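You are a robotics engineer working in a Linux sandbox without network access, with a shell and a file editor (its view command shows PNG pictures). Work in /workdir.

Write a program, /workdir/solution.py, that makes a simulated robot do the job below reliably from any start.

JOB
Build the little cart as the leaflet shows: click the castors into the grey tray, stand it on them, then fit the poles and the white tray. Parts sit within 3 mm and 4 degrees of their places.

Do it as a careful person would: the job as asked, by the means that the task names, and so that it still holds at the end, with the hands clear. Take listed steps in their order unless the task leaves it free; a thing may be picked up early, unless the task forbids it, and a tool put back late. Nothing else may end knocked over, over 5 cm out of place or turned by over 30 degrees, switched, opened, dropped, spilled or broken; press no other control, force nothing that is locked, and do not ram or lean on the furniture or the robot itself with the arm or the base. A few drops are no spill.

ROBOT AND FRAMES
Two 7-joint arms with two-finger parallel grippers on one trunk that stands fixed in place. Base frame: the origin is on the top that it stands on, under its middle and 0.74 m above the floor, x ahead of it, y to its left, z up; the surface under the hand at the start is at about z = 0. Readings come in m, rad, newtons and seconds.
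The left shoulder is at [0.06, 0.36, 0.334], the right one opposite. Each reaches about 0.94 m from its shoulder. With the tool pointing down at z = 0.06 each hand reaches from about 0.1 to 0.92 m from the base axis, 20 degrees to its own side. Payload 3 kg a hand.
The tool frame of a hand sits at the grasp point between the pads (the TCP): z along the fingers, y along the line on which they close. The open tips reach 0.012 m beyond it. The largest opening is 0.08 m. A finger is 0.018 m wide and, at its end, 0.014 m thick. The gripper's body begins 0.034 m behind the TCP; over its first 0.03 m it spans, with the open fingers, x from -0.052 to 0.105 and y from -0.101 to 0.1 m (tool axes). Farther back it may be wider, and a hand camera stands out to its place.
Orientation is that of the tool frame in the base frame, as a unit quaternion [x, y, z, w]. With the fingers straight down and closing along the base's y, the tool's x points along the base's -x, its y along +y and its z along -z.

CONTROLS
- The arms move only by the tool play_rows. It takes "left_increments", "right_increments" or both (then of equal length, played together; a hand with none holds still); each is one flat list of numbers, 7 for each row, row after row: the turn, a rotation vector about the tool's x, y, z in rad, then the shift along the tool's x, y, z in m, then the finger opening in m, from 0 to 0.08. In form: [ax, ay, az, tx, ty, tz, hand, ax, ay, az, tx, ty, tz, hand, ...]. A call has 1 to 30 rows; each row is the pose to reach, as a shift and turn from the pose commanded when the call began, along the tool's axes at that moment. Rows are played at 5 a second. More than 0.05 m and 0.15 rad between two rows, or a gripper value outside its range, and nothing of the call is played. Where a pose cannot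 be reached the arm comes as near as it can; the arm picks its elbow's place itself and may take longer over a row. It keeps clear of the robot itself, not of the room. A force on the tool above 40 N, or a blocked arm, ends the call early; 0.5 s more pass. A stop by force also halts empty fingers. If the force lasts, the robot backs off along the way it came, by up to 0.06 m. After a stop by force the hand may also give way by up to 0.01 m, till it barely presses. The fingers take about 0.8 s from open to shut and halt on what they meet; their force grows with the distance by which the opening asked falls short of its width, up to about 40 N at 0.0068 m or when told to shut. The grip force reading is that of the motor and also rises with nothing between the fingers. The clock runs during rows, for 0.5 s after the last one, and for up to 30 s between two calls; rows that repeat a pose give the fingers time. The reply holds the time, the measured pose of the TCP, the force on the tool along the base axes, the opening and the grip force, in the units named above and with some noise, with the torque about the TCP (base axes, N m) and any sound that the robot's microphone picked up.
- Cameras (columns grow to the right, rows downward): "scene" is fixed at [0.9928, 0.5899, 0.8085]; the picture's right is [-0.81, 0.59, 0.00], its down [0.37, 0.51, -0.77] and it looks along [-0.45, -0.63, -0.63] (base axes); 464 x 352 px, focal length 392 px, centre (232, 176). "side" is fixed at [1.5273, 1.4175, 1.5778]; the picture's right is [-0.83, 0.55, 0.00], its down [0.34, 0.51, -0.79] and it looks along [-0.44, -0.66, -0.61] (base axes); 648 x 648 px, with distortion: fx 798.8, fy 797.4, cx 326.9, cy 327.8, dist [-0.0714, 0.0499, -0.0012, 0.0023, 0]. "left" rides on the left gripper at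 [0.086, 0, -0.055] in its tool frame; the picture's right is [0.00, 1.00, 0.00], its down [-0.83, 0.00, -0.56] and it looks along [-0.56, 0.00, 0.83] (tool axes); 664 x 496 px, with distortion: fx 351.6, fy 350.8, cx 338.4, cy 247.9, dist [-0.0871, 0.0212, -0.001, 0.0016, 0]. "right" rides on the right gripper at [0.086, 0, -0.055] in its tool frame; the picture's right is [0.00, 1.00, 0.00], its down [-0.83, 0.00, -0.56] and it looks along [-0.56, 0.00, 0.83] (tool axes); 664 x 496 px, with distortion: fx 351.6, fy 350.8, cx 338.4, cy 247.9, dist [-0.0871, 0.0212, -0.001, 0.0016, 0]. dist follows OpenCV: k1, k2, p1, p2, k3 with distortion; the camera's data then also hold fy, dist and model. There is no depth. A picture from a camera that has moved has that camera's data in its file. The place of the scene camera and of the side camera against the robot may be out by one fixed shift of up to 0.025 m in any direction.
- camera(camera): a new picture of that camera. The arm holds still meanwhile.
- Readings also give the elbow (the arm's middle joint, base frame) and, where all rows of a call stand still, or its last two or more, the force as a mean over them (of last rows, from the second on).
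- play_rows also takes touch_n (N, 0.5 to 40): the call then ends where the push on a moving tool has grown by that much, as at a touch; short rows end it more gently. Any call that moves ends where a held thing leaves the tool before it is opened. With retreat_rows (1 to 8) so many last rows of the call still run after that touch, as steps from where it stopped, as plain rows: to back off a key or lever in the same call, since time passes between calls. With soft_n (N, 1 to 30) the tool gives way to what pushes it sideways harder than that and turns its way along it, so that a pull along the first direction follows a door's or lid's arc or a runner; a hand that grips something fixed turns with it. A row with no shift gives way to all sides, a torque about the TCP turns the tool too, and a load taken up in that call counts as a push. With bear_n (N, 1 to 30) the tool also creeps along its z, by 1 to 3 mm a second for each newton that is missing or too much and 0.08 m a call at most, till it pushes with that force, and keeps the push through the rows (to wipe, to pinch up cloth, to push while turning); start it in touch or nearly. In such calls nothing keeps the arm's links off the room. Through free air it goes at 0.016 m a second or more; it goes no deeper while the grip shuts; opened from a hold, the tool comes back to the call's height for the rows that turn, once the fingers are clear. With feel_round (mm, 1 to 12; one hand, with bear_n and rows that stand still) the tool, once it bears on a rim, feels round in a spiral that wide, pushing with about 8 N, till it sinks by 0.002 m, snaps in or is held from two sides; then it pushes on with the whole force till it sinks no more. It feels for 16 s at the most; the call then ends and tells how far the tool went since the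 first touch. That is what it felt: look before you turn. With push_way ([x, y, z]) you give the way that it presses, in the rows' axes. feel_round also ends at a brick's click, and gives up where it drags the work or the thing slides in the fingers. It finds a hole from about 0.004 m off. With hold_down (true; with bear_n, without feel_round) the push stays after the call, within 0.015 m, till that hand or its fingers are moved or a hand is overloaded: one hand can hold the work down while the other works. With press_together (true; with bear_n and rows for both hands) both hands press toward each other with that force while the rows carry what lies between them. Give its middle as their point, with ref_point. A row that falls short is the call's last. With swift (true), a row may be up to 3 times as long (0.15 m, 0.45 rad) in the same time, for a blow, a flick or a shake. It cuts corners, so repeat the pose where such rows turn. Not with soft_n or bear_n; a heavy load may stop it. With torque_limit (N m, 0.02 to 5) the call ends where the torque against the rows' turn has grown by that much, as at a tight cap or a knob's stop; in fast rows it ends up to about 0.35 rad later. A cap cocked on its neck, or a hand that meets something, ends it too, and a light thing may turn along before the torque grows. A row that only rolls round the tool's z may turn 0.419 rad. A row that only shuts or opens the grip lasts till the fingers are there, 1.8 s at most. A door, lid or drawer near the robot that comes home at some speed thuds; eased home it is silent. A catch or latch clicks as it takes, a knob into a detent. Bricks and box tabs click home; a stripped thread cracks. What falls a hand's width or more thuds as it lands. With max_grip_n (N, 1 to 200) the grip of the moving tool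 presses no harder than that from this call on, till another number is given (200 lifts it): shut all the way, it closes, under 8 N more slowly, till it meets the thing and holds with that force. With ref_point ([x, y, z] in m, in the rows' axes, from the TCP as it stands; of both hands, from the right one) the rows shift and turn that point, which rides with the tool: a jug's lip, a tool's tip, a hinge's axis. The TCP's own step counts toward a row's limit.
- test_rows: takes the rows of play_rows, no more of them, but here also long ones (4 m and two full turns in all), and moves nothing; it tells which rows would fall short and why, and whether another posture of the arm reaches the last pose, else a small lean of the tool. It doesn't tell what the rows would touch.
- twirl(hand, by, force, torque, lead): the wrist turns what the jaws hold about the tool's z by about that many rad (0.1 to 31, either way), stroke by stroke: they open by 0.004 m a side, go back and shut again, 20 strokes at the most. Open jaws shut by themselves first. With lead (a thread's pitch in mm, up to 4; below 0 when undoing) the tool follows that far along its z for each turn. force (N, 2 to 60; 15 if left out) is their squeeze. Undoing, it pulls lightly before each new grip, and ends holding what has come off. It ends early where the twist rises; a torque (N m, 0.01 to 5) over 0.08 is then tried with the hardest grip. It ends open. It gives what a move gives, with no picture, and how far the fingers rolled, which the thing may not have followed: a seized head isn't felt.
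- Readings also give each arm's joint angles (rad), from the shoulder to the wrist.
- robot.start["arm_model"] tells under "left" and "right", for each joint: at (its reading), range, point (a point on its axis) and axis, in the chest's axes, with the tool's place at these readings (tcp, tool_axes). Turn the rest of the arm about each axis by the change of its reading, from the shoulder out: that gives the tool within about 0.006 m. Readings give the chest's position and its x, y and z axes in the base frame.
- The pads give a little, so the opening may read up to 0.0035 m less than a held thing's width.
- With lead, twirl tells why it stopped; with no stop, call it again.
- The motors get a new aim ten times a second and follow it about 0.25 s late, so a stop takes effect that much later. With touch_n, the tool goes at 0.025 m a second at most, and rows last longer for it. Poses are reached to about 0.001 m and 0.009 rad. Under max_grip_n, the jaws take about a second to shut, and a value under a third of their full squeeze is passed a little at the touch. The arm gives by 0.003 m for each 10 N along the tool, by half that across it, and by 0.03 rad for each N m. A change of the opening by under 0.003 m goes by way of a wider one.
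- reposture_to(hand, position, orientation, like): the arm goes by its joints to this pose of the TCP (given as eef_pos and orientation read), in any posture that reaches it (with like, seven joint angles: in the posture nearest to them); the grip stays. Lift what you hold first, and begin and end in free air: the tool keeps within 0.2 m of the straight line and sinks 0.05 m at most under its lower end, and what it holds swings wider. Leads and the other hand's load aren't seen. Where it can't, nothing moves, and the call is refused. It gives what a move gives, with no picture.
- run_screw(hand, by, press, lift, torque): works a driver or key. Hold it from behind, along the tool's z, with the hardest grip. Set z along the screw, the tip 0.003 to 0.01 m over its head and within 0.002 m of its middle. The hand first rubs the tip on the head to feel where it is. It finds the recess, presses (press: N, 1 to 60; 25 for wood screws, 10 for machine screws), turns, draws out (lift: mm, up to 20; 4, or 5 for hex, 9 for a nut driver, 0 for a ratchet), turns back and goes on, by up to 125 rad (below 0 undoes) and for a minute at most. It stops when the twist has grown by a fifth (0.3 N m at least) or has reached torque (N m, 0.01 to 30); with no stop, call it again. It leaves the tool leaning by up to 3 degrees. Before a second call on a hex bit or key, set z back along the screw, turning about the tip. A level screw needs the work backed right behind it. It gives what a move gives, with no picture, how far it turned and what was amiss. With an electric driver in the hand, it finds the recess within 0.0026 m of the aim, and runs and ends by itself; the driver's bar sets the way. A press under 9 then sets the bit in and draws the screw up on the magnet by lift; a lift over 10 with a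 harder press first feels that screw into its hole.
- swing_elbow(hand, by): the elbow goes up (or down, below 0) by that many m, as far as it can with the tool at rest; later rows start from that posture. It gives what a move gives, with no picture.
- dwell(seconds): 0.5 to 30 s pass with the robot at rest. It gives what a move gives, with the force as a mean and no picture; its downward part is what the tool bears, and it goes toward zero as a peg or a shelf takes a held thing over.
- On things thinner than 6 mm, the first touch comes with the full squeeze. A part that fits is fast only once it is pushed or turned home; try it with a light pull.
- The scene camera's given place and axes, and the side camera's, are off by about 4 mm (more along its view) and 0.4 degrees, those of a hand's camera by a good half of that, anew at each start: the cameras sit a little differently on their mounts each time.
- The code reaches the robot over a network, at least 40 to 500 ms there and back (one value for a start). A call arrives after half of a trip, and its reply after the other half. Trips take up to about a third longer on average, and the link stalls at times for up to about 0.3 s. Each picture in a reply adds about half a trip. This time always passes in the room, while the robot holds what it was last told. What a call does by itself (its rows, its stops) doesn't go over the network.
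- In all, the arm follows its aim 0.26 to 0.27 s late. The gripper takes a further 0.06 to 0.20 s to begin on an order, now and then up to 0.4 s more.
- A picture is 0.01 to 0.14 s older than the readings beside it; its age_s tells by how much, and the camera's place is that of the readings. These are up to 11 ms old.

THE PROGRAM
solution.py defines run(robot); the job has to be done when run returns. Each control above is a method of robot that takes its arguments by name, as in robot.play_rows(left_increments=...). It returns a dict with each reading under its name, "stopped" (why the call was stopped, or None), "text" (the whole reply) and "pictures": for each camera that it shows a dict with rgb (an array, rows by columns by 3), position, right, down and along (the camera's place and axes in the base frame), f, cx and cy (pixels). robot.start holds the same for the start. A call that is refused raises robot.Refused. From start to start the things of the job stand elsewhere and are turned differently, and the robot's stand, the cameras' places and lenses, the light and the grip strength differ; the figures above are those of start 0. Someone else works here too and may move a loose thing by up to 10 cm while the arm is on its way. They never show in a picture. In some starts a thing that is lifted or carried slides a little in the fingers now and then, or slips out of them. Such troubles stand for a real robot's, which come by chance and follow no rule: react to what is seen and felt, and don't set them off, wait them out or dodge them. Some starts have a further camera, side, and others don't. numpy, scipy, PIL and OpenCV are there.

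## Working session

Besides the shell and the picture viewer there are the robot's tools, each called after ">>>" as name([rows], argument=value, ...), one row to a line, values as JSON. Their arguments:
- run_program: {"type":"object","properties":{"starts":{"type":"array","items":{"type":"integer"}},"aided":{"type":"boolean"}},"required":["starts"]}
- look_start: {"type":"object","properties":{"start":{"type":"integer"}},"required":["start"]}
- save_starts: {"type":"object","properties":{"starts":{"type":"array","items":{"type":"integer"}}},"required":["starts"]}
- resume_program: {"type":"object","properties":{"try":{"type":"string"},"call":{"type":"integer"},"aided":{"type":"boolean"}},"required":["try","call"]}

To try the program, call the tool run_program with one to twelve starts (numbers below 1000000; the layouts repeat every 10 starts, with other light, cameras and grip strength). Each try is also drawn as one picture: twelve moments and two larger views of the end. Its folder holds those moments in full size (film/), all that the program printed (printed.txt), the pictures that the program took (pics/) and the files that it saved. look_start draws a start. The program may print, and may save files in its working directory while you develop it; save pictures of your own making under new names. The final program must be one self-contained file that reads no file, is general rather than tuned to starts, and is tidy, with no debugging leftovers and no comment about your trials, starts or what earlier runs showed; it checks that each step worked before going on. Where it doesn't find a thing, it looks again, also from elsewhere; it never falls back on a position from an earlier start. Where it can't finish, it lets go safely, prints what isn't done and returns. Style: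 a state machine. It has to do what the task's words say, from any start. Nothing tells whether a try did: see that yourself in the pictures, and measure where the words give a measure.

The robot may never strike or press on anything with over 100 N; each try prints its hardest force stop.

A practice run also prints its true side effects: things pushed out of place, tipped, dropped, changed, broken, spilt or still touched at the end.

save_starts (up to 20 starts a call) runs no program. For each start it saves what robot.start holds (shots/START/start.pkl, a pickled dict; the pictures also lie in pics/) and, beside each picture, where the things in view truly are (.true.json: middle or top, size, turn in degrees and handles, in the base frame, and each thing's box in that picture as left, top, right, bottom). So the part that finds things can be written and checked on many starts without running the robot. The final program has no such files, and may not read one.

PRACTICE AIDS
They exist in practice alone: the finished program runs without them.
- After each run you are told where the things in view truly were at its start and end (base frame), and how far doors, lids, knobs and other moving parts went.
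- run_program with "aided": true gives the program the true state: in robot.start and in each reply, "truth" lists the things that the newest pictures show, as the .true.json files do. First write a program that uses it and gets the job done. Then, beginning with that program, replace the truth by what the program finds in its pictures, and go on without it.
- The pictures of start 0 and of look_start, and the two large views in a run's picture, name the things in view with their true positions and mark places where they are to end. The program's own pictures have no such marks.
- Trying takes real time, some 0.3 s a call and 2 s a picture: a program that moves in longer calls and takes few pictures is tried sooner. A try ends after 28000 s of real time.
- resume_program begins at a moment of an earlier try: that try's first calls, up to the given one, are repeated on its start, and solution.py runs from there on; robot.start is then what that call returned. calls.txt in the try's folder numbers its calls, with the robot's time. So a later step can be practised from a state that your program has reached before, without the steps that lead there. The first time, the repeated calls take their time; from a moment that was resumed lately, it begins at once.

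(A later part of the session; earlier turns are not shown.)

```bash
cd /workdir && cat src/h_job.py
```

```text
# --------------------------------------------------------------------------------- job

TAB_UP = turn(Y, 86)
CART_PLACE = np.array([0.49, -0.07])
HANDOVER_PLACES = [(0.48, 0.04, 0.27), (0.48, 0.04, 0.31), (0.52, 0.0, 0.31), (0.45, 0.08, 0.33)]
SURVEY_PLACES = [(0.52, 0.0, 0), (0.44, 0.08, 0), (0.60, -0.05, 0), (0.50, 0.05, 30)]
ON_END = turn(X, -90) @ turn(Z, 90)


class Job:
    """The state machine.  Each state does one step and returns the next state."""

    MOST_STEPS = 400
    MOST_SETBACKS = 8

    def __init__(self, robot):
        self.rig, self.scene = Rig(robot), Scene()
        self.left, self.right = self.rig.left, self.rig.right
        self.calibrated = self.built = False
        self.overview = []
        self.part = self.grasp = self.seat = None
        self.misses = 0
        self.setbacks = 0

    def run(self, state=None):
        state = state or self.survey
        for _ in range(self.MOST_STEPS):
            try:
                state = state()
            except Trouble as trouble:
                self.setbacks += 1
                print(f"{state.__name__}: {trouble}")
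                state = self.recover if self.setbacks <= self.MOST_SETBACKS else None
            if state is None:
                break
        self.finish()

    # ---- moving and looking

    def rest(self, arm):
        """Take an arm to its own side of the table."""
        target = tool([0.45, 0.47 * arm.sign - 0.04, 0.38], -45 * arm.sign)
        if gap_between(arm.aim, target)[0] > 0.02:
            arm.travel(target, self.scene.obstacles())
            arm.raise_elbow()

    def use(self, arm):
        self.rest(arm.other)
        return arm

    def arms_for(self, point):
        """Both arms, the handier one first."""
        return (self.left, self.right) if point[1] > 0.1 else (self.right, self.left)

    def look_from(self, arm, position, yaw, pitch):
        """A picture from this place of the camera, in a list that is empty if there is no way there."""
        there = arm.try_travel(camera_pose(position, yaw, pitch), self.scene.obstacles(), least_room=0.02)
        return [arm.look()] if there else []

    def look_toward(self, arm, point, screens, choices, earlier=()):
        """The same for the first choice of distance, yaw and pitch that gives a new and open view of a point."""
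        probes = point + 0.02 * np.array([Z, Z + X, Z - X, Z + Y, Z - Y])
        for distance, yaw, pitch in choices:
            looks = tool((0, 0, 0), yaw, pitch)[:3, :3] @ turn(Y, 8) @ CAMERA_LOOKS
            eye = point - distance * looks
            if hidden(screens, eye, probes).any() or any(angle_between(looks, point - p.eye) < 20 for p in earlier):
                continue
            for picture in self.look_from(arm, eye, yaw, pitch):
                return [picture]
        return []

    def look_at(self, arm, thing, distance, earlier=()):
        """A picture of a thing from above, from another direction than the earlier ones."""
        choices = itertools.product(distance + np.array([0, 0.06, 0.13, 0.2]),
                                    yaw_of(arm.aim) + np.array([0, 60, -60, 120, -120, 180]), (22, 0, 45))
        screens = self.scene.screens(thing, *self.scene.on(thing))
        for picture in self.look_toward(arm, thing.centre, screens, choices, earlier):
            return picture
        raise Trouble(f"the {arm.side} camera gets no view of the {thing.kind}")

    def side_views(self, arm, point):
        """Pictures of a point from the arm's own side of the table, from low down and from higher up."""
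        yaws = -arm.sign * np.array([90, 65, 115, 40])
        return [picture for pitch in (-35, -10)
                for picture in self.look_toward(arm, point, [], itertools.product((0.38, 0.31, 0.46), yaws, [pitch]))]

    # ---- taking stock

    def survey(self):
        """Look at the whole table; after each further setback from other places."""
        x, aside, yaw = SURVEY_PLACES[max(self.setbacks - 1, 0) % len(SURVEY_PLACES)]
        busy = self.part.holder if self.part in (self.scene.grey, self.scene.white) else None
        pictures = []
        for arm, places in ((self.left, (0.05, 0.32)), (self.right, (-0.53, -0.25))):
            if arm is busy:
                continue
            if not busy and (arm is self.right or self.scene.things):
                self.use(arm)
            own = [picture for y in places for picture in self.look_from(arm, (x, y + aside, 0.48), yaw, 32)]
            if arm.lens.table is None and own:
                arm.lens.learn_colours(own)
            pictures += own
        if not pictures:
            raise Trouble("neither camera gets over the table")
        self.overview = pictures
        self.scene.update(pictures)
        return self.decide if self.calibrated else self.calibrate_cameras

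    def calibrate_cameras(self):
        grey = self.scene.grey
        for arm in (self.right, self.left):
            self.use(arm)
            pictures = []
            for offset, yaw, pitch in (((0, 0, 0.34), 0, 25), ((-0.11, 0, 0.28), 0, 0), ((0, 0.07, 0.35), 90, 15),
                                       ((0.1, 0, 0.28), 160, 0), ((0, 0, 0.34), 160, 25)):
                position = grey.centre + np.array(offset) * (1, arm.sign, 1)
                pictures += self.look_from(arm, position, -arm.sign * yaw, pitch)
            if len(pictures) < 3:
                raise Trouble(f"the {arm.side} camera gets too few views of the grey tray")
            before = arm.lens.correction
            frame, share = calibrate(arm.lens, pictures, grey.model, grey.frame)
            print("calibrated", share)
            if share < 0.75:
                arm.lens.correction = before
                raise Trouble("the views of the grey tray disagree")
            grey.put(frame, None)
        self.calibrated = True
        self.scene.update(self.overview)
        return self.decide

    def decide(self):
        """Go on with the part in hand, or with the first step of the leaflet that is not done."""
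        scene, grey = self.scene, self.scene.grey
        if self.part is grey and not scene.upright:
            return self.hand_over
        if self.part:
            return self.place
        if len(scene.on(grey, "castor")) < 4:
            return self.fetch_castor
        if not scene.upright:
            return self.fetch_grey_tray
        if len(scene.on(grey, "pole")) < 4:
            return self.fetch_pole
        return self.inspect if scene.white.carrier is grey else self.fetch_white_tray

    # ---- where a part may go

    def seats_for(self, part):
        """The seats of a part in the cart, and then those from which it can be taken anew."""
        scene, grey, board = self.scene, self.scene.grey, self.scene.board
        if part.kind == "castor":
            return [[Seat(grey, frame, 0.012, 10.0, 2 * (grey.frame @ frame)[0, 3])
                     for frame in scene.free_seats(grey, CART_CASTOR_SEATS)],
                    [Seat(board, frame @ pose(SHOULDER, turn(Z, yaw)) @ pose(-SHOULDER), 0.011, 5.0)
                     for frame in scene.free_seats(board, BOARD_CASTOR_SEATS) for yaw in range(0, 360, 30)],
                    self.table_seats(part, 0.05, spun(pose(0.0225 * Z, TAB_UP), 45))]
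        if part.kind == "pole":
            return [[Seat(grey, turned @ pose(rotation=turn(X, end)), SOCKET_DEPTH, 6.0, 2 * (grey.frame @ frame)[0, 3])
                     for frame in scene.free_seats(grey, CART_POLE_SEATS) for turned in spun(frame, 30) for end in (0, 180)]]
        if part is scene.white:
            return [[Seat(grey, frame, WHITE_SOCKET_DEPTH, 5.0) for frame in spun(pose(TOP_ABOVE_CART * Z), 180)]]
        if scene.upright:
            return [self.table_seats(part, 0.11, spun(pose(CART_HEIGHT * Z, turn(Z, 90)), 180), CART_PLACE)]
        return [[Seat(None, pose(place, ON_END) @ twin, cost=rank)
                 for rank, place in enumerate(HANDOVER_PLACES) for twin in (pose(), HALF_TURN)]]

    def table_seats(self, part, radius, stances, near=None):
        """Seats on the table where the part has room all round."""
        left_out = [part] + self.scene.on(part)
        near = part.centre if near is None else near
        skin = apply(inverse(part.frame), skin_of(self.scene.whole(part), 0.014))
        around = [solid for solid in self.scene.obstacles(*left_out) if solid is not TABLE]
        seats = []
        for spot, stance in itertools.product(self.scene.clear_spots(radius, near, left_out, 15 if part.kind == 'castor' else 5)[:14], stances):
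            frame = shifted(stance, [*spot, 0])
            room = clearance(around, apply(frame, skin), 0.04)
            if room > 0.012:
                seats.append(Seat(None, frame, cost=5 * np.linalg.norm(spot - near[:2]) + 30 * (0.04 - room)))
        return seats

    def planner(self, arm, part):
        most_tilt = 56 if part.kind == "castor" else 95
        return Planner(self.scene, arm, part, self.grasps_for(part), self.seats_for(part), most_tilt)

    def grasps_for(self, part):
        if part is self.scene.grey:
            return rib_grasps()
        return {"castor": castor_grasps, "pole": pole_grasps, "white tray": lambda: wall_grasps(0.0)}[part.kind]()

    # ---- fetching

    def fetch_castor(self):
        """Those on the board go first, which makes room for the loose ones."""
        scene = self.scene
        for stray in sorted(scene.on(None, "stray"), key=lambda thing: -thing.centre[0]):
            if scene.count("castor") < 4 and not scene.on(scene.board, "castor"):
                self.identify(stray)
        return self.fetch(scene.on(scene.board, "castor") + scene.on(None, "castor"), "castor")

    def identify(self, stray):
        arm = self.use(self.arms_for(stray.centre)[0])
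        pictures = [self.look_at(arm, stray, 0.22)]
        pictures.append(self.look_at(arm, stray, 0.22, pictures))
        frame, share = locate_castor(stray.centre, pictures, self.scene.screens(stray))
        print("stray", stray.centre, frame[:3, 3], frame[:3, 2], share)
        if share > SURE:
            stray.kind, stray.model = "castor", CASTOR
            stray.put(frame, None)
        else:
            stray.kind = "unknown"

    def fetch_grey_tray(self):
        grey = self.scene.grey
        arm = self.use(self.right)
        if not self.scene.confirm(grey, [self.look_at(arm, grey, 0.33)]):
            raise Trouble("the grey tray is not where it was")
        return self.fetch([grey], grey.kind, [self.right])

    def fetch_pole(self):
        return self.fetch(self.scene.on(None, "pole") + self.scene.on(self.scene.board, "pole"), "pole")

    def fetch_white_tray(self):
        return self.fetch([self.scene.white], "white tray")

    def fetch(self, parts, name, arms=None):
        if not parts:
            raise Trouble(f"no further {name} is found")
        for rank, part in itertools.product(range(len(arms or "lr")), parts):
            arm = self.use((arms or self.arms_for(part.centre))[rank])
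            plan = self.planner(arm, part).choose(part.frame)
            if plan:
                print("plan", arm.side, part.kind, part.centre, "tilts", tilt(part.frame @ plan.grasp.frame), tilt(seat_frame(plan.seat) @ plan.grasp.frame), seat_frame(plan.seat)[:3, 3])
                self.seat, self.misses = plan.seat, 0
                self.take(arm, part, plan.grasp)
                return self.decide
        raise Trouble(f"there is no way to take a {name}")

    def take(self, arm, part, grasp):
        """Come down on a part, making sure on the way that it is still there, and lift it."""
        scene = self.scene
        arm.opening = grasp.opening
        sigmas = FLAT if part in (scene.grey, scene.white) else NEAR
        for height in (0.14, LIFT):
            target = part.frame @ grasp.frame
            if arm.try_travel(shifted(target, height * Z), scene.obstacles(), [target] * (height == LIFT), 0.1 * height):
                picture = arm.look()
                if picture.inside(picture.project(part.centre), 30) and not scene.confirm(part, [picture], sigmas):
                    raise Trouble(f"the {part.kind} is not where it was")
        target = part.frame @ grasp.frame
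        arm.travel(shifted(target, LIFT * Z), scene.obstacles(), [target])
        if arm.feel(target, 4) and gap_between(arm.tool, target)[0] > 0.004:
            arm.shift(LIFT * Z, 0.01)
            raise Trouble(f"the fingers met something above the {part.kind}")
        self.close_on(arm, part, grasp)
        arm.shift(LIFT * Z, 0.008)
        self.check_grip()

    def close_on(self, arm, part, grasp):
        frame, width = part.frame, arm.grip(0.0)
        if not max(0.7 * grasp.width - 0.002, 0.001) < width < grasp.width + 0.005:
            arm.grip(grasp.opening)
            raise Trouble(f"the fingers did not close on the {part.kind}")
        part.put(frame, arm)
        part.local[1, 3] = inverse(grasp.frame)[1, 3]
        self.part, self.grasp = part, grasp._replace(width=width)
        self.note_hold()

    def note_hold(self):
        arm = self.part.holder
        arm.load = [solid.moved(inverse(arm.tool)) for solid in self.scene.whole(self.part)]
        self.grasp = self.grasp._replace(frame=inverse(self.part.local))

    def holds(self):
        return self.part.holder.width > max(0.6 * self.grasp.width, 0.001)

    def check_grip(self):
        if not self.holds():
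            raise Trouble(f"the {self.part.kind} has slipped out of the fingers")

    def check_hold(self, pictures):
        """See how the part lies in the fingers now: it may have slid out a little, or else sideways, or turned."""
        self.check_grip()
        part, hand = self.part, self.part.holder.tool
        pictures, screens = [picture.of_the_load() for picture in pictures], self.scene.screens() + self.scene.riding(part)
        outward = [pose(z * Z) for z in (0, 0.007, 0.014, 0.021)]
        otherwise = [slide @ change for slide in outward for change in
                     [pose(x * X) for x in (-0.016, -0.008, 0.008, 0.016)]
                     + [pose(rotation=turn(axis, angle)) for axis in (Y, Z) for angle in (-18, 18)]]
        for changes in (outward, otherwise):
            fits = [fit(part.model, hand @ change @ part.local, pictures, IN_HAND, 0.004, screens, hand) for change in changes]
            print("    hold", np.round([share for _, share in fits], 2))
            frame, share = fit(part.model, max(fits, key=lambda found: found[1])[0], pictures, IN_HAND, 0.002, screens, hand)
            if share > SURE:
                print("    hold changed", share, np.round((inverse(hand) @ frame - part.local)[:3, 3] * 1000, 1), round(gap_between(frame, part.frame)[1], 1))
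                part.put(frame, part.holder)
                self.note_hold()
                return
        raise Trouble(f"it does not show how the {part.kind} lies in the fingers")

    # ---- placing

    def choose_seat(self):
        """The seat that was planned for the part in hand, or another if that one no longer does."""
        arm, planner = self.part.holder, self.planner(self.part.holder, self.part)
        if not (self.seat and np.isfinite(planner.strain(self.grasp, seat_frame(self.seat)))
                and planner.carries(arm.aim, arm.joints, self.grasp, self.seat)):
            plan = planner.choose(held=self.grasp)
            if plan is None:
                raise Trouble(f"there is no way to put the {self.part.kind} anywhere")
            self.seat = plan.seat
            print("new seat", seat_frame(self.seat)[:3, 3])
        return self.seat

    def hand_over(self):
        """Hold the grey tray on end, and take it from its open side with the left hand."""
        scene, grey, giver, taker = self.scene, self.scene.grey, self.right, self.left
        self.use(giver).travel(shifted(seat_frame(self.choose_seat()) @ self.grasp.frame, HOVER * Z), scene.obstacles())
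        self.check_grip()
        grasp = max(wall_grasps(GREY_RIM), key=lambda g: (grey.frame @ g.frame)[0, 3] - 0.01 * (grey.frame @ g.frame)[2, 0])
        taker.opening = grasp.opening
        facing = grey.frame @ grasp.frame @ pose(inverse(grasp.frame)[:3, 3] * Y - 0.2 * Z)
        taker.travel(facing, scene.obstacles())
        grey.model = GREY_UPRIGHT
        try:
            self.check_hold([taker.look()])
            taker.move(grey.frame @ grasp.frame @ pose(-0.05 * Z), 0.02)
            self.check_hold([taker.look()])
            target = grey.frame @ grasp.frame
            if taker.feel(target, 4) and gap_between(taker.tool, target)[0] > 0.004:
                raise Trouble("the left fingers met something before the wall of the grey tray")
            self.close_on(taker, grey, grasp)
        except Trouble:
            grey.model = GREY_BELLY_UP
            taker.move(taker.aim @ pose(-0.06 * Z), 0.02)
            raise
        giver.load, self.seat = [], None
        giver.grip(0.04)
        giver.move(giver.aim @ pose(-0.1 * Z), 0.02)
        return self.decide

    def place(self):
        """Bring the part in hand over its seat, look, and lower it until it is home.

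        The other hand's camera is called in for a tray, and for a part that has missed its seat.
        """
        scene, part, arm = self.scene, self.part, self.use(self.part.holder)
        self.check_grip()
        seat = self.choose_seat()
        goal = seat_frame(seat) @ self.grasp.frame
        arm.travel(shifted(goal, (seat.depth + HOVER) * Z), scene.obstacles(), [goal])
        self.check_grip()
        is_tray = part in (scene.grey, scene.white)
        pictures = [] if is_tray else [arm.look()]
        if is_tray or self.misses:
            pictures += self.side_views(arm.other, seat_frame(seat)[:3, 3] - 0.04 * Z)
        self.misses += 1
        self.check_hold(pictures)
        if seat.carrier and not scene.confirm(seat.carrier, pictures):
            raise Trouble(f"the {seat.carrier.kind} is not where it was")
        if part is scene.white:
            for pole in scene.on(scene.grey, "pole"):
                before = pole.frame
                print("  pole", scene.confirm_standing(pole, pictures), apply(pole.frame, 0.09 * Z * np.sign(pole.frame[2, 2])) - apply(before, 0.09 * Z * np.sign(before[2, 2])), pole.local[:3, 3])
        distance, angle = gap_between(goal, seat_frame(seat) @ self.grasp.frame)
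        if distance < 0.012 and angle < 8 and self.lower(seat):
            self.let_go(seat)
            return self.decide
        if self.misses % 4 == 0:
            raise Trouble(f"the {part.kind} does not go home")
        return self.place

    def lower(self, seat):
        """Lower the part into its seat; tells whether it is home."""
        arm = self.part.holder
        goal = seat_frame(seat) @ self.grasp.frame
        arm.move(shifted(goal, (seat.depth + HOVER) * Z), 0.01)
        arm.feel(shifted(goal, (seat.depth + 0.005) * Z), 3)
        print("  miss", np.round((arm.tool - goal)[:3, 3] * 1000, 1))
        arm.heard_click = False
        arm.feel(shifted(goal, -(0.003 if seat.depth else 0.015) * Z), seat.force, 0.002)
        high = arm.tool[2, 3] - goal[2, 3]
        print("  high", round(high * 1000, 1), arm.heard_click, arm.read("wrist_force"))
        self.check_grip()
        must_click = self.part.kind == "castor" and seat.carrier is self.scene.grey
        if arm.heard_click if must_click else high < (0.004 if seat.depth else 0.012):
            return True
        arm.move(shifted(goal, (seat.depth + HOVER) * Z), 0.008)
        return False

    def let_go(self, seat):
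        part, arm = self.part, self.part.holder
        part.put(seat_frame(seat), seat.carrier)
        self.part, self.seat, arm.load = None, None, []
        if self.scene.grey in (part, seat.carrier):
            self.setbacks = 0
        arm.grip(self.grasp.opening)
        arm.shift(0.06 * Z, 0.02)
        if tilt(arm.aim) > 20:
            arm.raise_elbow()

    # ---- ending

    def inspect(self):
        """See that the white tray is down on all four poles."""
        scene, white = self.scene, self.scene.white
        pictures = self.side_views(self.use(self.arms_for(white.centre)[0]), white.centre - 0.04 * Z)
        if not (scene.confirm(scene.grey, pictures) and scene.confirm(white, pictures, TILTED)):
            raise Trouble("the cart is not where it was")
        print("  gaps", self.gaps() * 1000, white.local[:3, 3])
        self.built = self.gaps().max() < 0.0025
        return None if self.built else self.press_white_tray

    def gaps(self):
        """How far the white tray stands above its place at each corner."""
        return apply(self.scene.white.local, POSTS)[:, 2] - TOP_ABOVE_CART

    def press_white_tray(self):
        """Press on the corner that stands highest.  If that has not helped, the tray is fitted anew."""
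        scene, white = self.scene, self.scene.white
        self.misses += 1
        if self.misses % 4 == 0:
            white.put(white.frame, None)
            return self.decide
        corner = apply(white.frame, POSTS)[self.gaps().argmax()]
        arm = self.use(self.arms_for(corner)[0])
        arm.grip(0.0)
        arm.travel(tool(corner + 0.03 * Z, yaw_of(arm.aim)), scene.obstacles())
        arm.feel(shifted(arm.aim, -0.045 * Z), 15)
        arm.shift(0.04 * Z)
        return self.inspect

    def recover(self):
        """Give up a part that is no longer in the fingers, and take stock anew."""
        if self.part and not self.holds():
            part, arm = self.part, self.part.holder
            self.part, self.seat, arm.load = None, None, []
            part.put(part.frame, None)
            self.scene.things.remove(part)
            arm.grip(self.grasp.opening)
        self.scene.unknown = [UNKNOWN]
        return self.survey

    def set_down(self):
        """Put the part in hand on a clear spot of the table, just as it hangs."""
        part, arm = self.part, self.part.holder
        lowest = skin_of(self.scene.whole(part), 0.01)[:, 2].min()
        stance = pose((part.centre[2] - lowest) * Z, part.frame[:3, :3])
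        for seat in self.table_seats(part, 0.05, [stance]):
            if arm.try_travel(shifted(seat_frame(seat) @ self.grasp.frame, HOVER * Z), self.scene.obstacles()):
                self.lower(seat) and self.let_go(seat)
                return

    def finish(self):
        """Leave the hands empty and clear of the work, and tell how far the job has got."""
        self.scene.unknown = []
        steps = [self.set_down] * bool(self.part and self.holds())
        for step in steps + [lambda: self.rest(self.left), lambda: self.rest(self.right)]:
            try:
                step()
            except Trouble as trouble:
                print(f"finish: {trouble}")
        scene = self.scene
        undone = [(len(scene.on(scene.grey, "castor")) < 4, "clicking in the castors"),
                  (not scene.upright, "standing the grey tray on its castors"),
                  (len(scene.on(scene.grey, "pole")) < 4, "fitting the poles"),
                  (True, "fitting the white tray")]
        print("The cart is built." if self.built else "Not done: " + ", ".join(step for open_, step in undone if open_) + ".")


def run(robot):
    Job(robot).run()
```

```bash
cd /workdir && cat build.sh go.sh devrun.py tr.sh off.py ed.py t7.py t17.py; ls; ls runs | tail -20
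```

```text
cd /workdir && cat src/*.py > cart.py
# go.sh [statefile]: freeze the sources and write a dev solution.py
cd /workdir; sh build.sh; python -c "import cart" && cp cart.py cart_run.py
if [ -n "$1" ]; then printf "import sys; sys.path.insert(0,'/workdir')\nimport devrun\ndef run(robot): devrun.resume(robot,'/workdir/runs/$1')\n" > solution.py
else printf "import sys; sys.path.insert(0,'/workdir')\nimport devrun\ndef run(robot): devrun.run(robot)\n" > solution.py; fi
"""dev entry: runs cart.Job under the Spy, tracing states and fits into trace.txt"""
import sys; sys.path.insert(0,'/workdir')
from devrig import *
import importlib.util, shutil, traceback, re
def load_cart():
    shutil.copy('/workdir/cart_run.py','cart_used.py')
    spec=importlib.util.spec_from_file_location('cart','cart_used.py'); m=importlib.util.module_from_spec(spec); sys.modules['cart']=m; spec.loader.exec_module(m); return m
STATES='survey calibrate_cameras fetch_castor fetch_grey_tray fetch_pole fetch_white_tray hand_over place inspect press_white_tray recover finish seek_pole seek_castor'.split()
MODELS='GREY_BELLY_UP GREY_UPRIGHT WHITE_UPRIGHT BOARD CASTOR POLE STRAY ANY_POLE'.split()
def relink(cart,job):
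    sc=job.scene
    for t in sc.things+[sc.grey,sc.white,sc.board]:
        for n in MODELS:
            m=getattr(cart,n,None)
            if m and getattr(t.model,'name',None)==n: t.model=m
def instrument(cart,spy,job):
    t0=time.time(); cart.Job.MOST_SETBACKS=int(open('/workdir/setbacks').read())
    for n in MODELS:
        if hasattr(cart,n): getattr(cart,n).name=n
    def wrap(name):
        f=getattr(cart.Job,name)
        def g(self):
            spy.tag=name; print(f'== {name} call {spy.calls} pic {spy.n} t {spy.rd["t"]:.0f} real {time.time()-t0:.0f} cpu {time.process_time():.0f}',flush=True)
            rig=job.rig; r=rig.robot; rd=rig.reading; rig.robot=None; rig.reading={k:v for k,v in rd.items() if k!='pictures'}
            ov=job.overview; job.overview=ov if name=='calibrate_cameras' else []; pickle.dump((name,job),open(f"state{spy.calls}.pkl","wb")); job.overview=ov; rig.robot=r; rig.reading=rd
            return f(self)
        g.__name__=name; setattr(cart.Job,name,g)
    for n in STATES:
        if hasattr(cart.Job,n): wrap(n)
    cf=cart.Scene.confirm; fit=cart.fit; last=[]
    def fit2(*a,**k):
        r=fit(*a,**k); last.append(round(r[1],2)); return r
    cart.fit=fit2
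    def confirm(self,thing,pictures,*a,**k):
        last.clear(); b=thing.frame; r=cf(self,thing,pictures,*a,**k); d,ang=cart.gap_between(b,thing.frame)
        if spy.tag not in('survey','calibrate_cameras') or thing.kind not in('pole','castor'): print(f'    fit {thing.kind} pic{spy.n-1} {last} moved {d*1000:.1f} {ang:.1f} -> {desc(thing.frame)}')
        return r
    cart.Scene.confirm=confirm
    up=cart.Scene.update
    def update(self,pictures):
        up(self,pictures); print('    things',' '.join(f"{t.kind[:3]}@{getattr(t.carrier,'kind',getattr(t.carrier,'side','-'))[:2]}"+(f'{np.round(t.centre*1000)}' if t.carrier is None else '') for t in self.things))
    cart.Scene.update=update
def traced(spy,f):
    out=sys.stdout; sys.stdout=open('trace.txt','w',buffering=1)
    try: f()
    except Exception: traceback.print_exc(file=sys.stdout); print('CRASH')
    sys.stdout.close(); sys.stdout=out
    lines=open('trace.txt').read().split('\n')
    bad=[l[:90] for l in lines if re.match(r'^[a-z_]+: |The cart|Not done|CRASH|\w+Error',l)]
    print('; '.join(bad[:7]+bad[7:][-2:]), '| t',spy.rd['t'],'calls',spy.calls)
def run(robot):
    cart=load_cart(); spy=Spy(robot,False); job=cart.Job(spy); instrument(cart,spy,job); traced(spy,job.run)
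def resume(robot,path,hook=None):
    cart=load_cart(); spy=Spy(robot,False); name,job=pickle.load(open(path,'rb')); job.rig.robot=spy; job.rig.call('dwell',seconds=0.5)
    spy.calls=int(re.findall(r'state(\d+)',path)[0])+1
    relink(cart,job); instrument(cart,spy,job)
    def go():
        n=(hook(cart,job) if hook else None) or name
        job.run(getattr(job,n))
    traced(spy,go)
# tr.sh run pattern before after
grep -n -B${3:-12} -A${4:-6} -m${5:-1} -- "$2" /workdir/runs/$1/trace.txt | cut -c1-${6:-210}
import pickle,time,os
os.system('sh /workdir/build.sh')
from cart import *
import cart, dev
from mont import mont
def load(path,lenses=None):
    if os.path.exists(f'/workdir/runs/{path}/log.pks'):
        log=[]; f=open(f'/workdir/runs/{path}/log.pks','rb')
        try:
            while True: log.append(pickle.load(f))
        except (EOFError,pickle.UnpicklingError): pass
    else: log=pickle.load(open(f'/workdir/runs/{path}/log.pkl','rb'))
    lenses=lenses or {'left':Lens(),'right':Lens()}
    out=[]
    for l in log:
        h=l['cam']
        if h not in lenses: continue
        T=dev.pose_of(l['rd'],h); T[:3,3]=np.array(l['pic']['position'])-T[:3,:3]@CAMERA_AT
        p=Picture(l['pic'],lenses[h],T,[q.moved(T) for q in finger_solids(l['rd'][h+'_grip_width'])]); p.tag=l['tag']; p.call=l.get('call'); p.hand=h; p.truth=l['truth']; p.rd=l['rd']; p.data=l['pic']; out.append(p)
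    return out,lenses
def truths(pics,name):
    out=[]
    for p in pics:
        for t in p.truth or []:
            if name in t['name'] and t['centre'] not in [a['centre'] for a in out]: out.append(t)
    return out
def draw(p,items,scale=2,crop=None,gain=1.0,screens=()):
    """items: (model, frame)"""
    im=np.clip(255*(p.rgb[...,::-1]*gain/255)**0.8,0,255).astype(np.uint8)
    im=cv2.resize(im,None,fx=scale,fy=scale,interpolation=cv2.INTER_CUBIC); allp=[]
    for m,T in items:
        tc=inverse(p.frame)@T; s=Sighting(p,m,tc,0.0,screens); px=s.project(tc); ok=s.agreeing()>0.5
        for q,o in zip(px,ok):
            cv2.circle(im,tuple(int(round(v)) for v in (q+0.5)*scale-0.5),1,(0,255,0) if o else (0,0,255),-1)
        allp.append(px)
    if crop is not None:
        if np.isscalar(crop):
            a=np.vstack(allp); c=(a.min(0)+a.max(0))/2 if len(a) else p.size/2; crop=(c[0],c[1],crop)
        im=cv2.getRectSubPix(im,(int(2*crop[2]*scale),int(2*crop[2]*scale)),(float(int(crop[0]*scale)),float(int(crop[1]*scale))))
    return im
def desc(T): return f"{np.round(T[:3,3]*1000,2)} yaw {heading(T[:3,0]):.2f} z {np.round(T[:3,2],3)}"

def bgr(p,g=0.75): return np.clip(255*(p.rgb[...,::-1]/255)**g,0,255).astype(np.uint8)
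np.set_printoptions(precision=4,suppress=True,linewidth=200)
def sub(path,a,b,count=1):
    path='/workdir/src/'+path; s=open(path).read(); assert a in s,(path,a); open(path,'w').write(s.replace(a,b,count))
def between(path,a,b,new):
    path='/workdir/src/'+path; s=open(path).read(); i=s.index(a); j=s.index(b,i) if b else len(s); open(path,'w').write(s[:i]+new+s[j:])
A,B,C,D,E,F,G,H='a_geometry.py b_models.py c_pictures.py d_search.py e_arms.py f_scene.py g_planning.py h_job.py'.split()
from off import *
import sys, devrun
sys.modules['cart']=cart
def state(path):
    name,job=pickle.load(open('runs/'+path,'rb')); devrun.relink(cart,job); sc=job.scene
    for t in sc.things+[sc.grey,sc.white,sc.board]:
        if not hasattr(t.model,'name'):
          for n in devrun.MODELS:
            m=getattr(cart,n,None)
            if m and m.edges.shape==t.model.edges.shape and np.allclose(m.edges,t.model.edges): t.model=m
    return job
def show(job,arm,part):
    t=time.time(); pl=job.planner(arm,part); t1=time.time(); plan=pl.choose(part.frame)
    print(arm.side,part.kind,part.centre,part.frame[:3,2],'time',round(t1-t,1),round(time.time()-t1,1),[len(x) for x in pl.tiers],len(pl.grasps))
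    if plan:
        a,b=part.frame@plan.grasp.frame,seat_frame(plan.seat)@plan.grasp.frame
        print('   tilts',round(tilt(a)),round(tilt(b)),'yaws',round(yaw_of(a)),round(yaw_of(b)),plan.grasp[1:],'seat',getattr(plan.seat.carrier,'kind',None),seat_frame(plan.seat)[:3,3],seat_frame(plan.seat)[:3,2])
    return plan
def pictures(run,call):
    """the job at a state, and all the pictures of the run with its lenses"""
    job=state(f'{run}/state{call}.pkl')
    pics,_=load(run,{'left':job.left.lens,'right':job.right.lens})
    return job,pics
def at(run,k,cal=None):
    """job at the last state before picture k, and that picture"""
    import re
    tr=open(f'runs/{run}/trace.txt').read()
    call=[int(a) for a,b in re.findall(r'== \w+ call (\d+) pic (\d+)',tr) if int(b)<=k][-1]
    job=state(f'{run}/state{call}.pkl'); L=cal or {'left':job.left.lens,'right':job.right.lens}
    pics,_=load(run,L); p=pics[k]; arm=getattr(job,p.hand); p.load=[s.moved(p.tool) for s in arm.load]
    return job,p
from t7 import *
def why(job,arm,target):
    sc=job.scene; R=Router(arm,hand_points(max(arm.opening,arm.width),arm.load),sc.obstacles())
    print(arm.side,'at',desc(arm.aim),'tilt',round(tilt(arm.aim)),'yaw',round(float(yaw_of(arm.aim))),'q',arm.joints); print(' low',arm.chain.low,'\n high',arm.chain.high)
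    print(' room start',R.room([arm.aim]),'target',R.room([target]),'yaw',yaw_of(target))
    spin = wrapped(yaw_of(target) - yaw_of(arm.aim))
    for e in (0,-360*np.sign(spin)):
        f=arm.chain.follow(glide(arm.aim,target,0.1,30,e),arm.joints); print(' quick',e,f and (f[0],clearance(R.solids,f[1][-1],0.1)))
        h=max(arm.aim[2,3],target[2,3]); lifted=shifted(arm.aim,(h-arm.aim[2,3])*Z); rise=glide(arm.aim,lifted,0.02,7); across=glide(lifted,shifted(target,(h-target[2,3])*Z),0.03,6,e)
        f=arm.chain.follow(rise,arm.joints); print(' rise',f and f[0],R.room(rise),'across',R.room(across))
        if f:
            q=f[0]
            for k,T in enumerate(across):
                g=arm.chain.follow([T],q)
                if g is None: print('  fails at',k,len(across),q); break
                q=g[0]
                if clearance(R.solids,g[1],0.1)<0.075: print('  forearm',k,clearance(R.solids,g[1],0.1)); break
            else: print('  end',q)
def rest(arm): return tool([0.45, 0.47 * arm.sign - 0.04, 0.38], -45 * arm.sign)
if __name__=='__main__':
    import re
    for run,side in (('021_start2','left'),('021_start4','right'),('021_start1','right'),('021_start5','right'),('021_start6','right')):
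        tr=open(f'runs/{run}/trace.txt').read(); m=re.search(r'has no clear way\n== recover call (\d+)',tr) or re.search(r'has no clear way\n== finish call (\d+)',tr)
        job=state(f'{run}/state{m.group(1)}.pkl'); arm=getattr(job,side); print(run,m.group(1),job.part and job.part.kind); job.scene.unknown=[]
        why(job,arm,rest(arm))
__pycache__
build.sh
bundle.py
cart.py
cart_run.py
dev.py
devrig.py
devrun.py
e1.py
e2.py
ed.py
exp_full.py
go.sh
heat.py
last.sh
lst.py
mont.py
off.py
pics
runs
setbacks
shots
solution.py
src
start0
t1.py
t10.py
t11.py
t12.py
t13.py
t14.py
t15.py
t16.py
t17.py
t18.py
t2.py
t3.py
t4.py
t5.py
t6.py
t7.py
t8.py
t9.py
tr.sh
v
009_start2
010_start2
011_start2
012_start2
013_start2
014_start2
015_start2
016_start2
017_start2
018_start0
019_start0
020_start2
020_start3
020_start4
021_start1
021_start2
021_start3
021_start4
021_start5
021_start6
```

```bash
cd /workdir && cat t18.py | head -40; cat devrig.py; for r in runs/021_start*; do echo $r; ls $r | head -30 | tr '\n' ' '; echo; done; grep -n "left the tool\|thud" runs/0{18,19,20,21}*/{trace,printed}.txt 2>/dev/null | cut -c1-220
```

```text
from t7 import *
cal=pickle.load(open('v/cal21.pkl','rb')); ims=[]
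run='021_start5'
for k in (26,31,34,37,44,47,50):
    j,p=at(run,k,cal[run]); sc=j.scene
    q=p.of_the_load(); c,s2=fit(CASTOR,p.tool@j.part.local,[q],IN_HAND,0.004,sc.screens(),p.tool); print(k,p.hand,round(s2,2),desc(inverse(p.tool)@c),p.rd['right_grip_width'])
    ims.append(draw(q,[(CASTOR,c)],1,(338,330,165),gain=1.5))
mont(ims,'v/a.png',4)
"""dev wrapper: logs pictures, prints calls"""
import sys,os,pickle,time,atexit
sys.path.insert(0,'/workdir')
import numpy as np
np.set_printoptions(precision=4,suppress=True,linewidth=200)
class Spy:
    def __init__(s,robot,verbose=True,start=None):
        s._r=robot; s.Refused=robot.Refused; s.start=dict(robot.start); s.verbose=verbose; s.tag=''; s.n=0
        s.first=start
        s.rd=robot.start; s.f=open('log.pks','wb'); s.truth=robot.start.get('truth'); s.calls=0
    def camera(s,camera):
        r=s._r.camera(camera=camera); s.truth=r.get('truth'); s.calls+=1
        pickle.dump(dict(rd={k:v for k,v in s.rd.items() if k not in('pictures','arm_model')},pic=r['pictures'][camera],cam=camera,tag=s.tag,truth=r.get('truth'),call=s.calls),s.f); s.f.flush(); s.n+=1
        return r
    def __getattr__(s,name):
        def call(**kw):
            r=getattr(s._r,name)(**kw); s.calls+=1
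            if name=='test_rows': return r
            s.rd=r
            h=kw.get('hand') or ('left' if 'left_increments' in kw else 'right')
            extra=[l for l in r['text'].split('\n') if not l.startswith(('left','right','chest','t:'))]
            opts={k:v for k,v in kw.items() if 'increments' not in k}
            if s.verbose or r['stopped'] or extra:
                print(f'  [{s.calls}]',name[:5],h[0],r['t'],opts or '',(r['stopped'] or '')[:70],r[h+'_eef_pos'],'F',r[h+'_wrist_force'],r[h+'_torque'],'g',r[h+'_grip_width'],[e[:150] for e in extra if e!=r['stopped']] or '')
            return r
        return call
    def tell(s,name):
        r=s.camera('scene'); out=[t for t in r['truth'] if name in t['name']]
        for t in out: print('   T',t['name'],t['centre'],t['yaw'],t['tilt'],t['foot_top_z'])
        return out
def resumed(robot,path,verbose=True):
    import cart
    st=pickle.load(open(path,'rb')); spy=Spy(robot,verbose); spy.start=st['start']; rig=cart.Rig(spy)
    rig.call('dwell',seconds=0.5)
    for a,l in zip((rig.left,rig.right),st['lens']):
        a.lens=l; a.aim=a.tool; a.opening=0 if a.read('finger_force')>5 else min(0.08,a.width)
    return spy,rig,st
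def cam(pos,yaw,pitch):
    import cart
    T=cart.tool([0,0,0],yaw,pitch); return cart.shifted(T,np.array(pos)-T[:3,:3]@cart.CAMERA_AT)
def desc(T): return f"{np.round(T[:3,3]*1000,2)} yaw {np.degrees(np.arctan2(T[1,0],T[0,0])):.2f} z {np.round(T[:3,2],4)}"
runs/021_start1
__pycache__ calls.txt cart_used.py film film.png log.pks pics printed.txt solution.py state0.pkl state10.pkl state33.pkl state43.pkl state50.pkl state59.pkl state66.pkl state83.pkl state85.pkl trace.txt 
runs/021_start2
__pycache__ calls.txt cart_used.py film film.png log.pks pics printed.txt solution.py state0.pkl state10.pkl state104.pkl state116.pkl state129.pkl state138.pkl state152.pkl state154.pkl state32.pkl state42.pkl state49.pkl state57.pkl state65.pkl state74.pkl state81.pkl state89.pkl state91.pkl trace.txt 
runs/021_start3
__pycache__ calls.txt cart_used.py film film.png log.pks pics printed.txt solution.py state0.pkl state10.pkl state110.pkl state118.pkl state127.pkl state129.pkl state142.pkl state154.pkl state167.pkl state176.pkl state189.pkl state197.pkl state204.pkl state216.pkl state225.pkl state238.pkl state250.pkl state33.pkl state43.pkl state45.pkl state58.pkl 
runs/021_start4
__pycache__ calls.txt cart_used.py film film.png log.pks pics printed.txt solution.py state0.pkl state103.pkl state116.pkl state128.pkl state132.pkl state31.pkl state41.pkl state42.pkl state43.pkl state56.pkl state64.pkl state72.pkl state8.pkl state81.pkl state88.pkl state96.pkl trace.txt 
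runs/021_start5
__pycache__ calls.txt cart_used.py film film.png log.pks pics printed.txt solution.py state0.pkl state10.pkl state100.pkl state112.pkl state124.pkl state132.pkl state145.pkl state152.pkl state160.pkl state168.pkl state177.pkl state178.pkl state179.pkl state33.pkl state43.pkl state51.pkl state60.pkl state67.pkl state84.pkl state87.pkl trace.txt 
runs/021_start6
__pycache__ calls.txt cart_used.py film film.png log.pks pics printed.txt solution.py state0.pkl state10.pkl state108.pkl state115.pkl state123.pkl state133.pkl state140.pkl state150.pkl state157.pkl state163.pkl state170.pkl state180.pkl state188.pkl state22.pkl state45.pkl state55.pkl state57.pkl state70.pkl state82.pkl state92.pkl state99.pkl 
runs/019_start0/printed.txt:18:  [55] play_ r 156.7  stopped in row 10 (right hand): the held thing left the tool; the comm [0.5558, -0.2297, 0.2186] F [-0.8, -0.8, 0.5] [0.01, 0.03, 0.0] g 0.0 ['heard: thud']
runs/019_start0/printed.txt:19:place: the right arm stopped: stopped in row 10 (right hand): the held thing left the tool; the commanded pose is now the measured one
runs/019_start0/printed.txt:39:  [94] play_ r 272.6  stopped in row 16 (right hand): the held thing left the tool; the comm [0.4944, -0.0767, 0.3026] F [0.5, 0.0, 0.5] [-0.01, 0.01, -0.01] g 0.0002 ['heard: thud, thud']
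runs/019_start0/printed.txt:40:place: the right arm stopped: stopped in row 16 (right hand): the held thing left the tool; the commanded pose is now the measured one
runs/021_start4/trace.txt:18:  [42] play_ r 120.3  stopped in row 20 (right hand): the held thing left the tool; the comm [0.3884, 0.0275, 0.1552] F [-0.1, 0.0, -0.2] [0.0, 0.04, -0.01] g 0.0 ['heard: thud']
runs/021_start4/trace.txt:19:place: the right arm stopped: stopped in row 20 (right hand): the held thing left the tool; the commanded pose is now the measured one
runs/021_start5/trace.txt:98:  [178] play_ r 622.2  stopped in row 16 (right hand): the held thing left the tool; the comm [0.5947, -0.1544, 0.3868] F [-0.2, 0.2, -0.2] [-0.02, -0.06, 0.02] g 0.0 ['heard: thud, thud']
runs/021_start5/trace.txt:99:place: the right arm stopped: stopped in row 16 (right hand): the held thing left the tool; the commanded pose is now the measured one
runs/021_start5/trace.txt:101:  [179] play_ r 624.5   [0.5948, -0.1548, 0.3867] F [0.7, -0.2, -0.6] [0.03, 0.0, -0.04] g 0.0563 ['heard: thud']
runs/021_start4/printed.txt:1:place: the right arm stopped: stopped in row 20 (right hand): the held thing left the tool; fetch_castor: no further castor is found; fetch_castor: no further castor is found; fetch_castor: 
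runs/021_start5/printed.txt:1:place: the grey tray is not where it was; place: the castor does not go home; place: it does not show how the castor lies in the fingers; place: the right arm stopped: stopped in row 16 (rig
```

```bash
cd /workdir && cut -c1-170 runs/019_start0/printed.txt | head -60; echo; cut -c1-170 runs/021_start5/trace.txt | grep -v "fit \|things" | sed -n 1,100p
```

```text
== survey call 0 t 0 real 0 cpu 1
    fit board pic3 [0.74] moved 0.1 0.0 -> [ 507.88 -401.66    0.22] yaw -0.10 z [ 0.     -0.0003  1.    ]
    fit white tray pic3 [0.72] moved 0.3 0.0 -> [486.61 261.8   41.41] yaw -65.46 z [-0.0001  0.0003  1.    ]
    fit grey tray pic3 [0.68, 0.68] moved 0.2 0.0 -> [457.54 -71.8    0.35] yaw 83.93 z [ 0.0001  0.0001 -1.    ]
== calibrate_cameras call 10 t 17 real 35 cpu 17
calibrated 0.8952623605728149
calibrated 0.876309335231781
== survey call 32 t 83 real 98 cpu 20
    fit board pic17 [0.83] moved 0.5 0.0 -> [ 509.26 -402.97    0.34] yaw 0.09 z [ 0.0001 -0.0001  1.    ]
    fit white tray pic17 [0.85] moved 0.2 0.0 -> [487.18 260.94  41.41] yaw -65.45 z [ 0.0001 -0.0001  1.    ]
    fit grey tray pic17 [0.8] moved 0.0 0.0 -> [458.1  -72.52   0.08] yaw 83.77 z [ 0.      0.0005 -1.    ]
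== fetch_castor call 42 t 106 real 138 cpu 33
stray [ 0.5605 -0.5258  0.0205] [ 0.5579 -0.526   0.021 ] [ 0.8808 -0.4682  0.0707] 0.8010668754577637
plan right castor [ 0.6148 -0.3629  0.0523] tilts 0.5784606493333097 0.02648615163008181 [ 0.3562 -0.1862  0.0685] 0.29084703394734734
    fit castor pic20 [0.78] moved 2.1 0.9 -> [ 613.77 -363.06   54.1 ] yaw -0.26 z [ 0.0115 -0.0038 -0.9999]
    fit castor pic21 [0.82] moved 1.0 0.2 -> [ 614.55 -363.21   53.43] yaw -0.24 z [ 0.0083 -0.0043 -1.    ]
== place call 54 t 154 real 190 cpu 43
  [55] play_ r 156.7  stopped in row 10 (right hand): the held thing left the tool; the comm [0.5558, -0.2297, 0.2186] F [-0.8, -0.8, 0.5] [0.01, 0.03, 0.0] g 0.0 ['heard
place: the right arm stopped: stopped in row 10 (right hand): the held thing left the tool; the commanded pose is now the measured one
== recover call 55 t 157 real 194 cpu 43
== survey call 55 t 157 real 194 cpu 43
    fit board pic25 [0.82] moved 0.2 0.0 -> [ 509.34 -402.95    0.35] yaw -0.01 z [ 0.0002 -0.0001  1.    ]
    fit white tray pic25 [0.84] moved 0.2 0.0 -> [487.19 261.16  41.3 ] yaw -65.39 z [ 0.0001 -0.0001  1.    ]
    fit grey tray pic25 [0.82] moved 0.1 0.0 -> [458.11 -72.41   0.14] yaw 83.77 z [ 0.0001  0.0002 -1.    ]
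== fetch_castor call 67 t 180 real 228 cpu 56
stray [ 0.5608 -0.5259  0.0205] [ 0.5579 -0.5259  0.0212] [ 0.8808 -0.4686  0.0677] 0.7617899775505066
plan right castor [ 0.6142 -0.4431  0.0527] tilts 0.15691562442717985 0.012358875338034515 [ 0.3562 -0.186   0.0686] 0.007872440882531901
    fit castor pic28 [0.8] moved 1.7 0.9 -> [ 613.8  -443.13   54.29] yaw -0.02 z [ 0.011  -0.0009 -0.9999]
    fit castor pic29 [0.85] moved 1.0 0.8 -> [ 614.41 -443.02   53.54] yaw 0.07 z [-0.0026  0.0033 -1.    ]
== place call 79 t 226 real 271 cpu 65
    fit castor pic30 [0.32, 0.37] moved 0.0 0.0 -> [493.02 -75.91 213.62] yaw -6.00 z [-0.3742  0.0385 -0.9266]
place: the castor does not lie in the fingers as it did
== recover call 81 t 230 real 277 cpu 66
== survey call 81 t 230 real 277 cpu 66
    fit board pic34 [0.81] moved 0.2 0.0 -> [ 509.06 -403.28    0.33] yaw -0.24 z [ 0.0002 -0.0001  1.    ]
    fit white tray pic34 [0.84] moved 0.2 0.0 -> [487.28 260.85  41.37] yaw -65.46 z [0.0001 0.     1.    ]
    fit grey tray pic34 [0.81] moved 0.2 0.0 -> [458.05 -72.36   0.31] yaw 83.69 z [-0.0001  0.0001 -1.    ]
== place call 93 t 255 real 327 cpu 79
  [94] play_ r 272.6  stopped in row 16 (right hand): the held thing left the tool; the comm [0.4944, -0.0767, 0.3026] F [0.5, 0.0, 0.5] [-0.01, 0.01, -0.01] g 0.0002 ['h
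place: the right arm stopped: stopped in row 16 (right hand): the held thing left the tool; the commanded pose is now the measured one
== recover call 94 t 273 real 343 cpu 80
== survey call 94 t 273 real 343 cpu 80
    fit board pic38 [0.85] moved 0.2 0.0 -> [ 509.39 -402.91    0.41] yaw -0.12 z [ 0.0001 -0.0001  1.    ]
    fit white tray pic38 [0.84] moved 0.2 0.0 -> [487.29 260.95  41.32] yaw -65.43 z [-0.  0.  1.]
    fit grey tray pic38 [0.83] moved 0.1 0.0 -> [458.2  -72.46   0.24] yaw 83.77 z [ 0.      0.0002 -1.    ]
== fetch_castor call 106 t 297 real 380 cpu 94
stray [ 0.3158 -0.0737  0.0205] [ 0.32   -0.0708  0.0233] [-0.5472 -0.461  -0.6986] 0.792934238910675
stray [ 0.5603 -0.5259  0.0205] [ 0.5576 -0.5261  0.0215] [ 0.8829 -0.4643  0.0698] 0.7736746668815613
plan right castor [ 0.32   -0.0708  0.0233] tilts 25.68635250009859 19.999491407211465 [ 0.3563 -0.1861  0.0687] 2.5511928189645467
    fit castor pic43 [0.88] moved 0.6 0.8 -> [320.37 -70.55  22.84] yaw -140.38 z [-0.5422 -0.4541 -0.707 ]
    fit castor pic44 [0.76] moved 0.6 0.4 -> [320.37 -70.02  23.12] yaw -140.34 z [-0.5472 -0.4554 -0.7022]
== place call 122 t 363 real 450 cpu 107
    fit castor pic45 [0.69, 0.69] moved 0.7 0.3 -> [420.93 -68.02 214.33] yaw -5.77 z [ 0.6677 -0.0748 -0.7407]
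  hold changed (0.0006645916539592063, 0.3443645201994345)
    fit grey tray pic45 [0.96] moved 0.4 0.1 -> [457.83 -72.7    0.18] yaw 83.68 z [ 0.0001  0.0002 -1.    ]
    fit castor pic46 [0.72] moved 0.2 0.3 -> [ 356.33 -184.96  107.45] yaw -6.20 z [ 0.002   0.0022 -1.    ]
  hold changed (0.0001951714321053792, 0.28998704415417137)
    fit grey tray pic46 [0.81] moved 0.1 0.0 -> [457.85 -72.65   0.13] yaw 83.68 z [ 0.0001  0.0001 -1.    ]
  miss [ 0.9 -0.6 16. ]
  [129] play_ r 382.3 {'touch_n': 10.0} stopped in row 10 (right hand): the force on the tool changed by as mu [0.3583, -0.1856, 0.0729] F [0.0, -0.9, 0.3] [0.09, -0.03, 

== survey call 0 pic 0 t 0 real 0 cpu 1
== calibrate_cameras call 10 pic 4 t 22 real 49 cpu 17
calibrated 0.9099746942520142
calibrated 0.9130403399467468
== fetch_castor call 33 pic 14 t 99 real 119 cpu 27
plan right castor [ 0.615  -0.442   0.0519] tilts 0.45964365198776175 0.018222319941693408 [ 0.3686 -0.2029  0.068 ]
== place call 43 pic 16 t 138 real 151 cpu 28
    hold [0.85 0.82 0.34 0.25]
    hold changed 0.8155006766319275 [-0.6 -0.1 -0.1] 1.9
  miss [ 0.5  0.5 18.2]
  [49] play_ r 156.4 {'touch_n': 10.0} stopped in row 11 (right hand): the force on the tool changed by as mu [0.3708, -0.2031, 0.0641] F [0.1, 1.1, -1.5] [-0.01, 0.06, 0
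  high 3.2 True [ 0.1  1.1 -1.5]
== fetch_castor call 51 pic 17 t 160 real 180 cpu 30
plan right castor [ 0.5349 -0.3626  0.052 ] tilts 9.856789173339276 9.993050275231205 [0.3694 0.0448 0.0681]
== place call 60 pic 19 t 188 real 206 cpu 32
    hold [0.7  0.63 0.25 0.26]
    hold changed 0.6966823935508728 [ 0.3 -0.1 -1.3] 0.4
  miss [ 0.2 -0.9 16.5]
  [65] play_ r 203.6 {'touch_n': 10.0} stopped in row 10 (right hand): the force on the tool changed by as mu [0.3678, 0.0436, 0.0715] F [0.1, -0.1, 0.0] [0.07, 0.04, 0.0
  high 3.2 True [ 0.1 -0.1  0. ]
== fetch_castor call 67 pic 20 t 207 real 235 cpu 34
stray [ 0.6911 -0.4169  0.0205] [ 0.6933 -0.4162  0.0212] [-0.0108 -0.9966  0.0815] 0.7873805165290833
stray [ 0.4418 -0.5134  0.0205] [ 0.4454 -0.5001  0.0324] [-0.0391 -0.4771 -0.878 ] 0.806305468082428
plan right castor [ 0.4454 -0.5001  0.0324] tilts 21.471107184670693 49.99268967729281 [0.5271 0.0451 0.0682]
== place call 84 pic 26 t 268 real 296 cpu 49
    hold [0.59 0.55 0.32 0.27]
    hold changed 0.5888999700546265 [ 0.3  0.2 -0.4] 1.7
place: the grey tray is not where it was
== recover call 87 pic 27 t 279 real 313 cpu 51
== survey call 87 pic 27 t 279 real 313 cpu 51
== place call 100 pic 31 t 316 real 359 cpu 56
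    hold [0.47 0.6  0.37 0.25]
    hold changed 0.6202073693275452 [ 1.2 -0.6  1.9] 6.6
  miss [-0.3  1.2 17. ]
  [111] play_ r 358.6 {'touch_n': 10.0} stopped in row 6 (right hand): the force on the tool changed by as muc [0.5277, 0.046, 0.0817] F [0.3, -0.4, 1.9] [-0.02, 0.04, -0
  high 11.2 False [ 0.3 -0.4  1.9]
== place call 112 pic 34 t 360 real 413 cpu 61
    hold [0.5  0.57 0.28 0.23]
    hold changed 0.5926698446273804 [-0.  -0.4  0.8] 4.5
  miss [ 1.3  0.2 17.7]
  [123] play_ r 390.8 {'touch_n': 10.0} stopped in row 8 (right hand): the force on the tool changed by as muc [0.5261, 0.0462, 0.0809] F [-0.5, -0.9, 1.5] [-0.01, -0.02,
  high 9.4 False [-0.5 -0.9  1.5]
== place call 124 pic 37 t 393 real 463 cpu 65
    hold [0.42 0.51 0.3  0.27]
    hold changed 0.5360891819000244 [ 0.4 -0.1 -0.3] 8.0
place: the castor does not go home
== recover call 132 pic 40 t 412 real 496 cpu 70
== survey call 132 pic 40 t 412 real 496 cpu 70
== place call 145 pic 44 t 451 real 552 cpu 75
    hold [0.4  0.34 0.25 0.26]
    hold [0.33 0.56 0.34 0.27 0.45 0.54 0.34 0.35 0.32 0.41 0.33 0.27 0.47 0.55 0.35 0.29 0.33 0.31 0.32 0.38 0.32 0.29 0.29 0.28 0.33 0.3  0.3  0.33 0.26 0.26 0.26 0.24]
    hold changed 0.5408661365509033 [-1.3  0.3 -2.4] 18.9
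== place call 152 pic 47 t 482 real 616 cpu 98
    hold [0.5  0.62 0.31 0.27]
    hold [0.32 0.49 0.49 0.33 0.48 0.47 0.34 0.44 0.32 0.49 0.39 0.35 0.55 0.48 0.36 0.42 0.28 0.32 0.3  0.36 0.29 0.34 0.26 0.3  0.29 0.31 0.28 0.36 0.25 0.26 0.26 0.24]
    hold changed 0.5493559837341309 [ 0.7 -0.1  1.9] 36.5
== place call 160 pic 50 t 524 real 680 cpu 121
    hold [0.36 0.35 0.29 0.27]
    hold [0.29 0.38 0.27 0.26 0.4  0.44 0.31 0.3  0.28 0.4  0.27 0.24 0.32 0.29 0.28 0.26 0.26 0.24 0.38 0.3  0.33 0.29 0.25 0.26 0.18 0.22 0.36 0.28 0.32 0.28 0.29 0.26]
place: it does not show how the castor lies in the fingers
== recover call 168 pic 53 t 567 real 745 cpu 141
== survey call 168 pic 53 t 567 real 745 cpu 141
== place call 177 pic 55 t 615 real 807 cpu 144
  [178] play_ r 622.2  stopped in row 16 (right hand): the held thing left the tool; the comm [0.5947, -0.1544, 0.3868] F [-0.2, 0.2, -0.2] [-0.02, -0.06, 0.02] g 0.0 ['h
place: the right arm stopped: stopped in row 16 (right hand): the held thing left the tool; the commanded pose is now the measured one
== recover call 178 pic 55 t 622 real 814 cpu 145
  [179] play_ r 624.5   [0.5948, -0.1548, 0.3867] F [0.7, -0.2, -0.6] [0.03, 0.0, -0.04] g 0.0563 ['heard: thud']
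== survey call 179 pic 55 t 624 real 815 cpu 145
survey: the right arm has no clear way
== finish call 179 pic 55 t 624 real 816 cpu 145
finish: the right arm has no clear way
Not done: clicking in the castors, standing the grey tray on its castors, fitting the poles, fitting the white tray.
```

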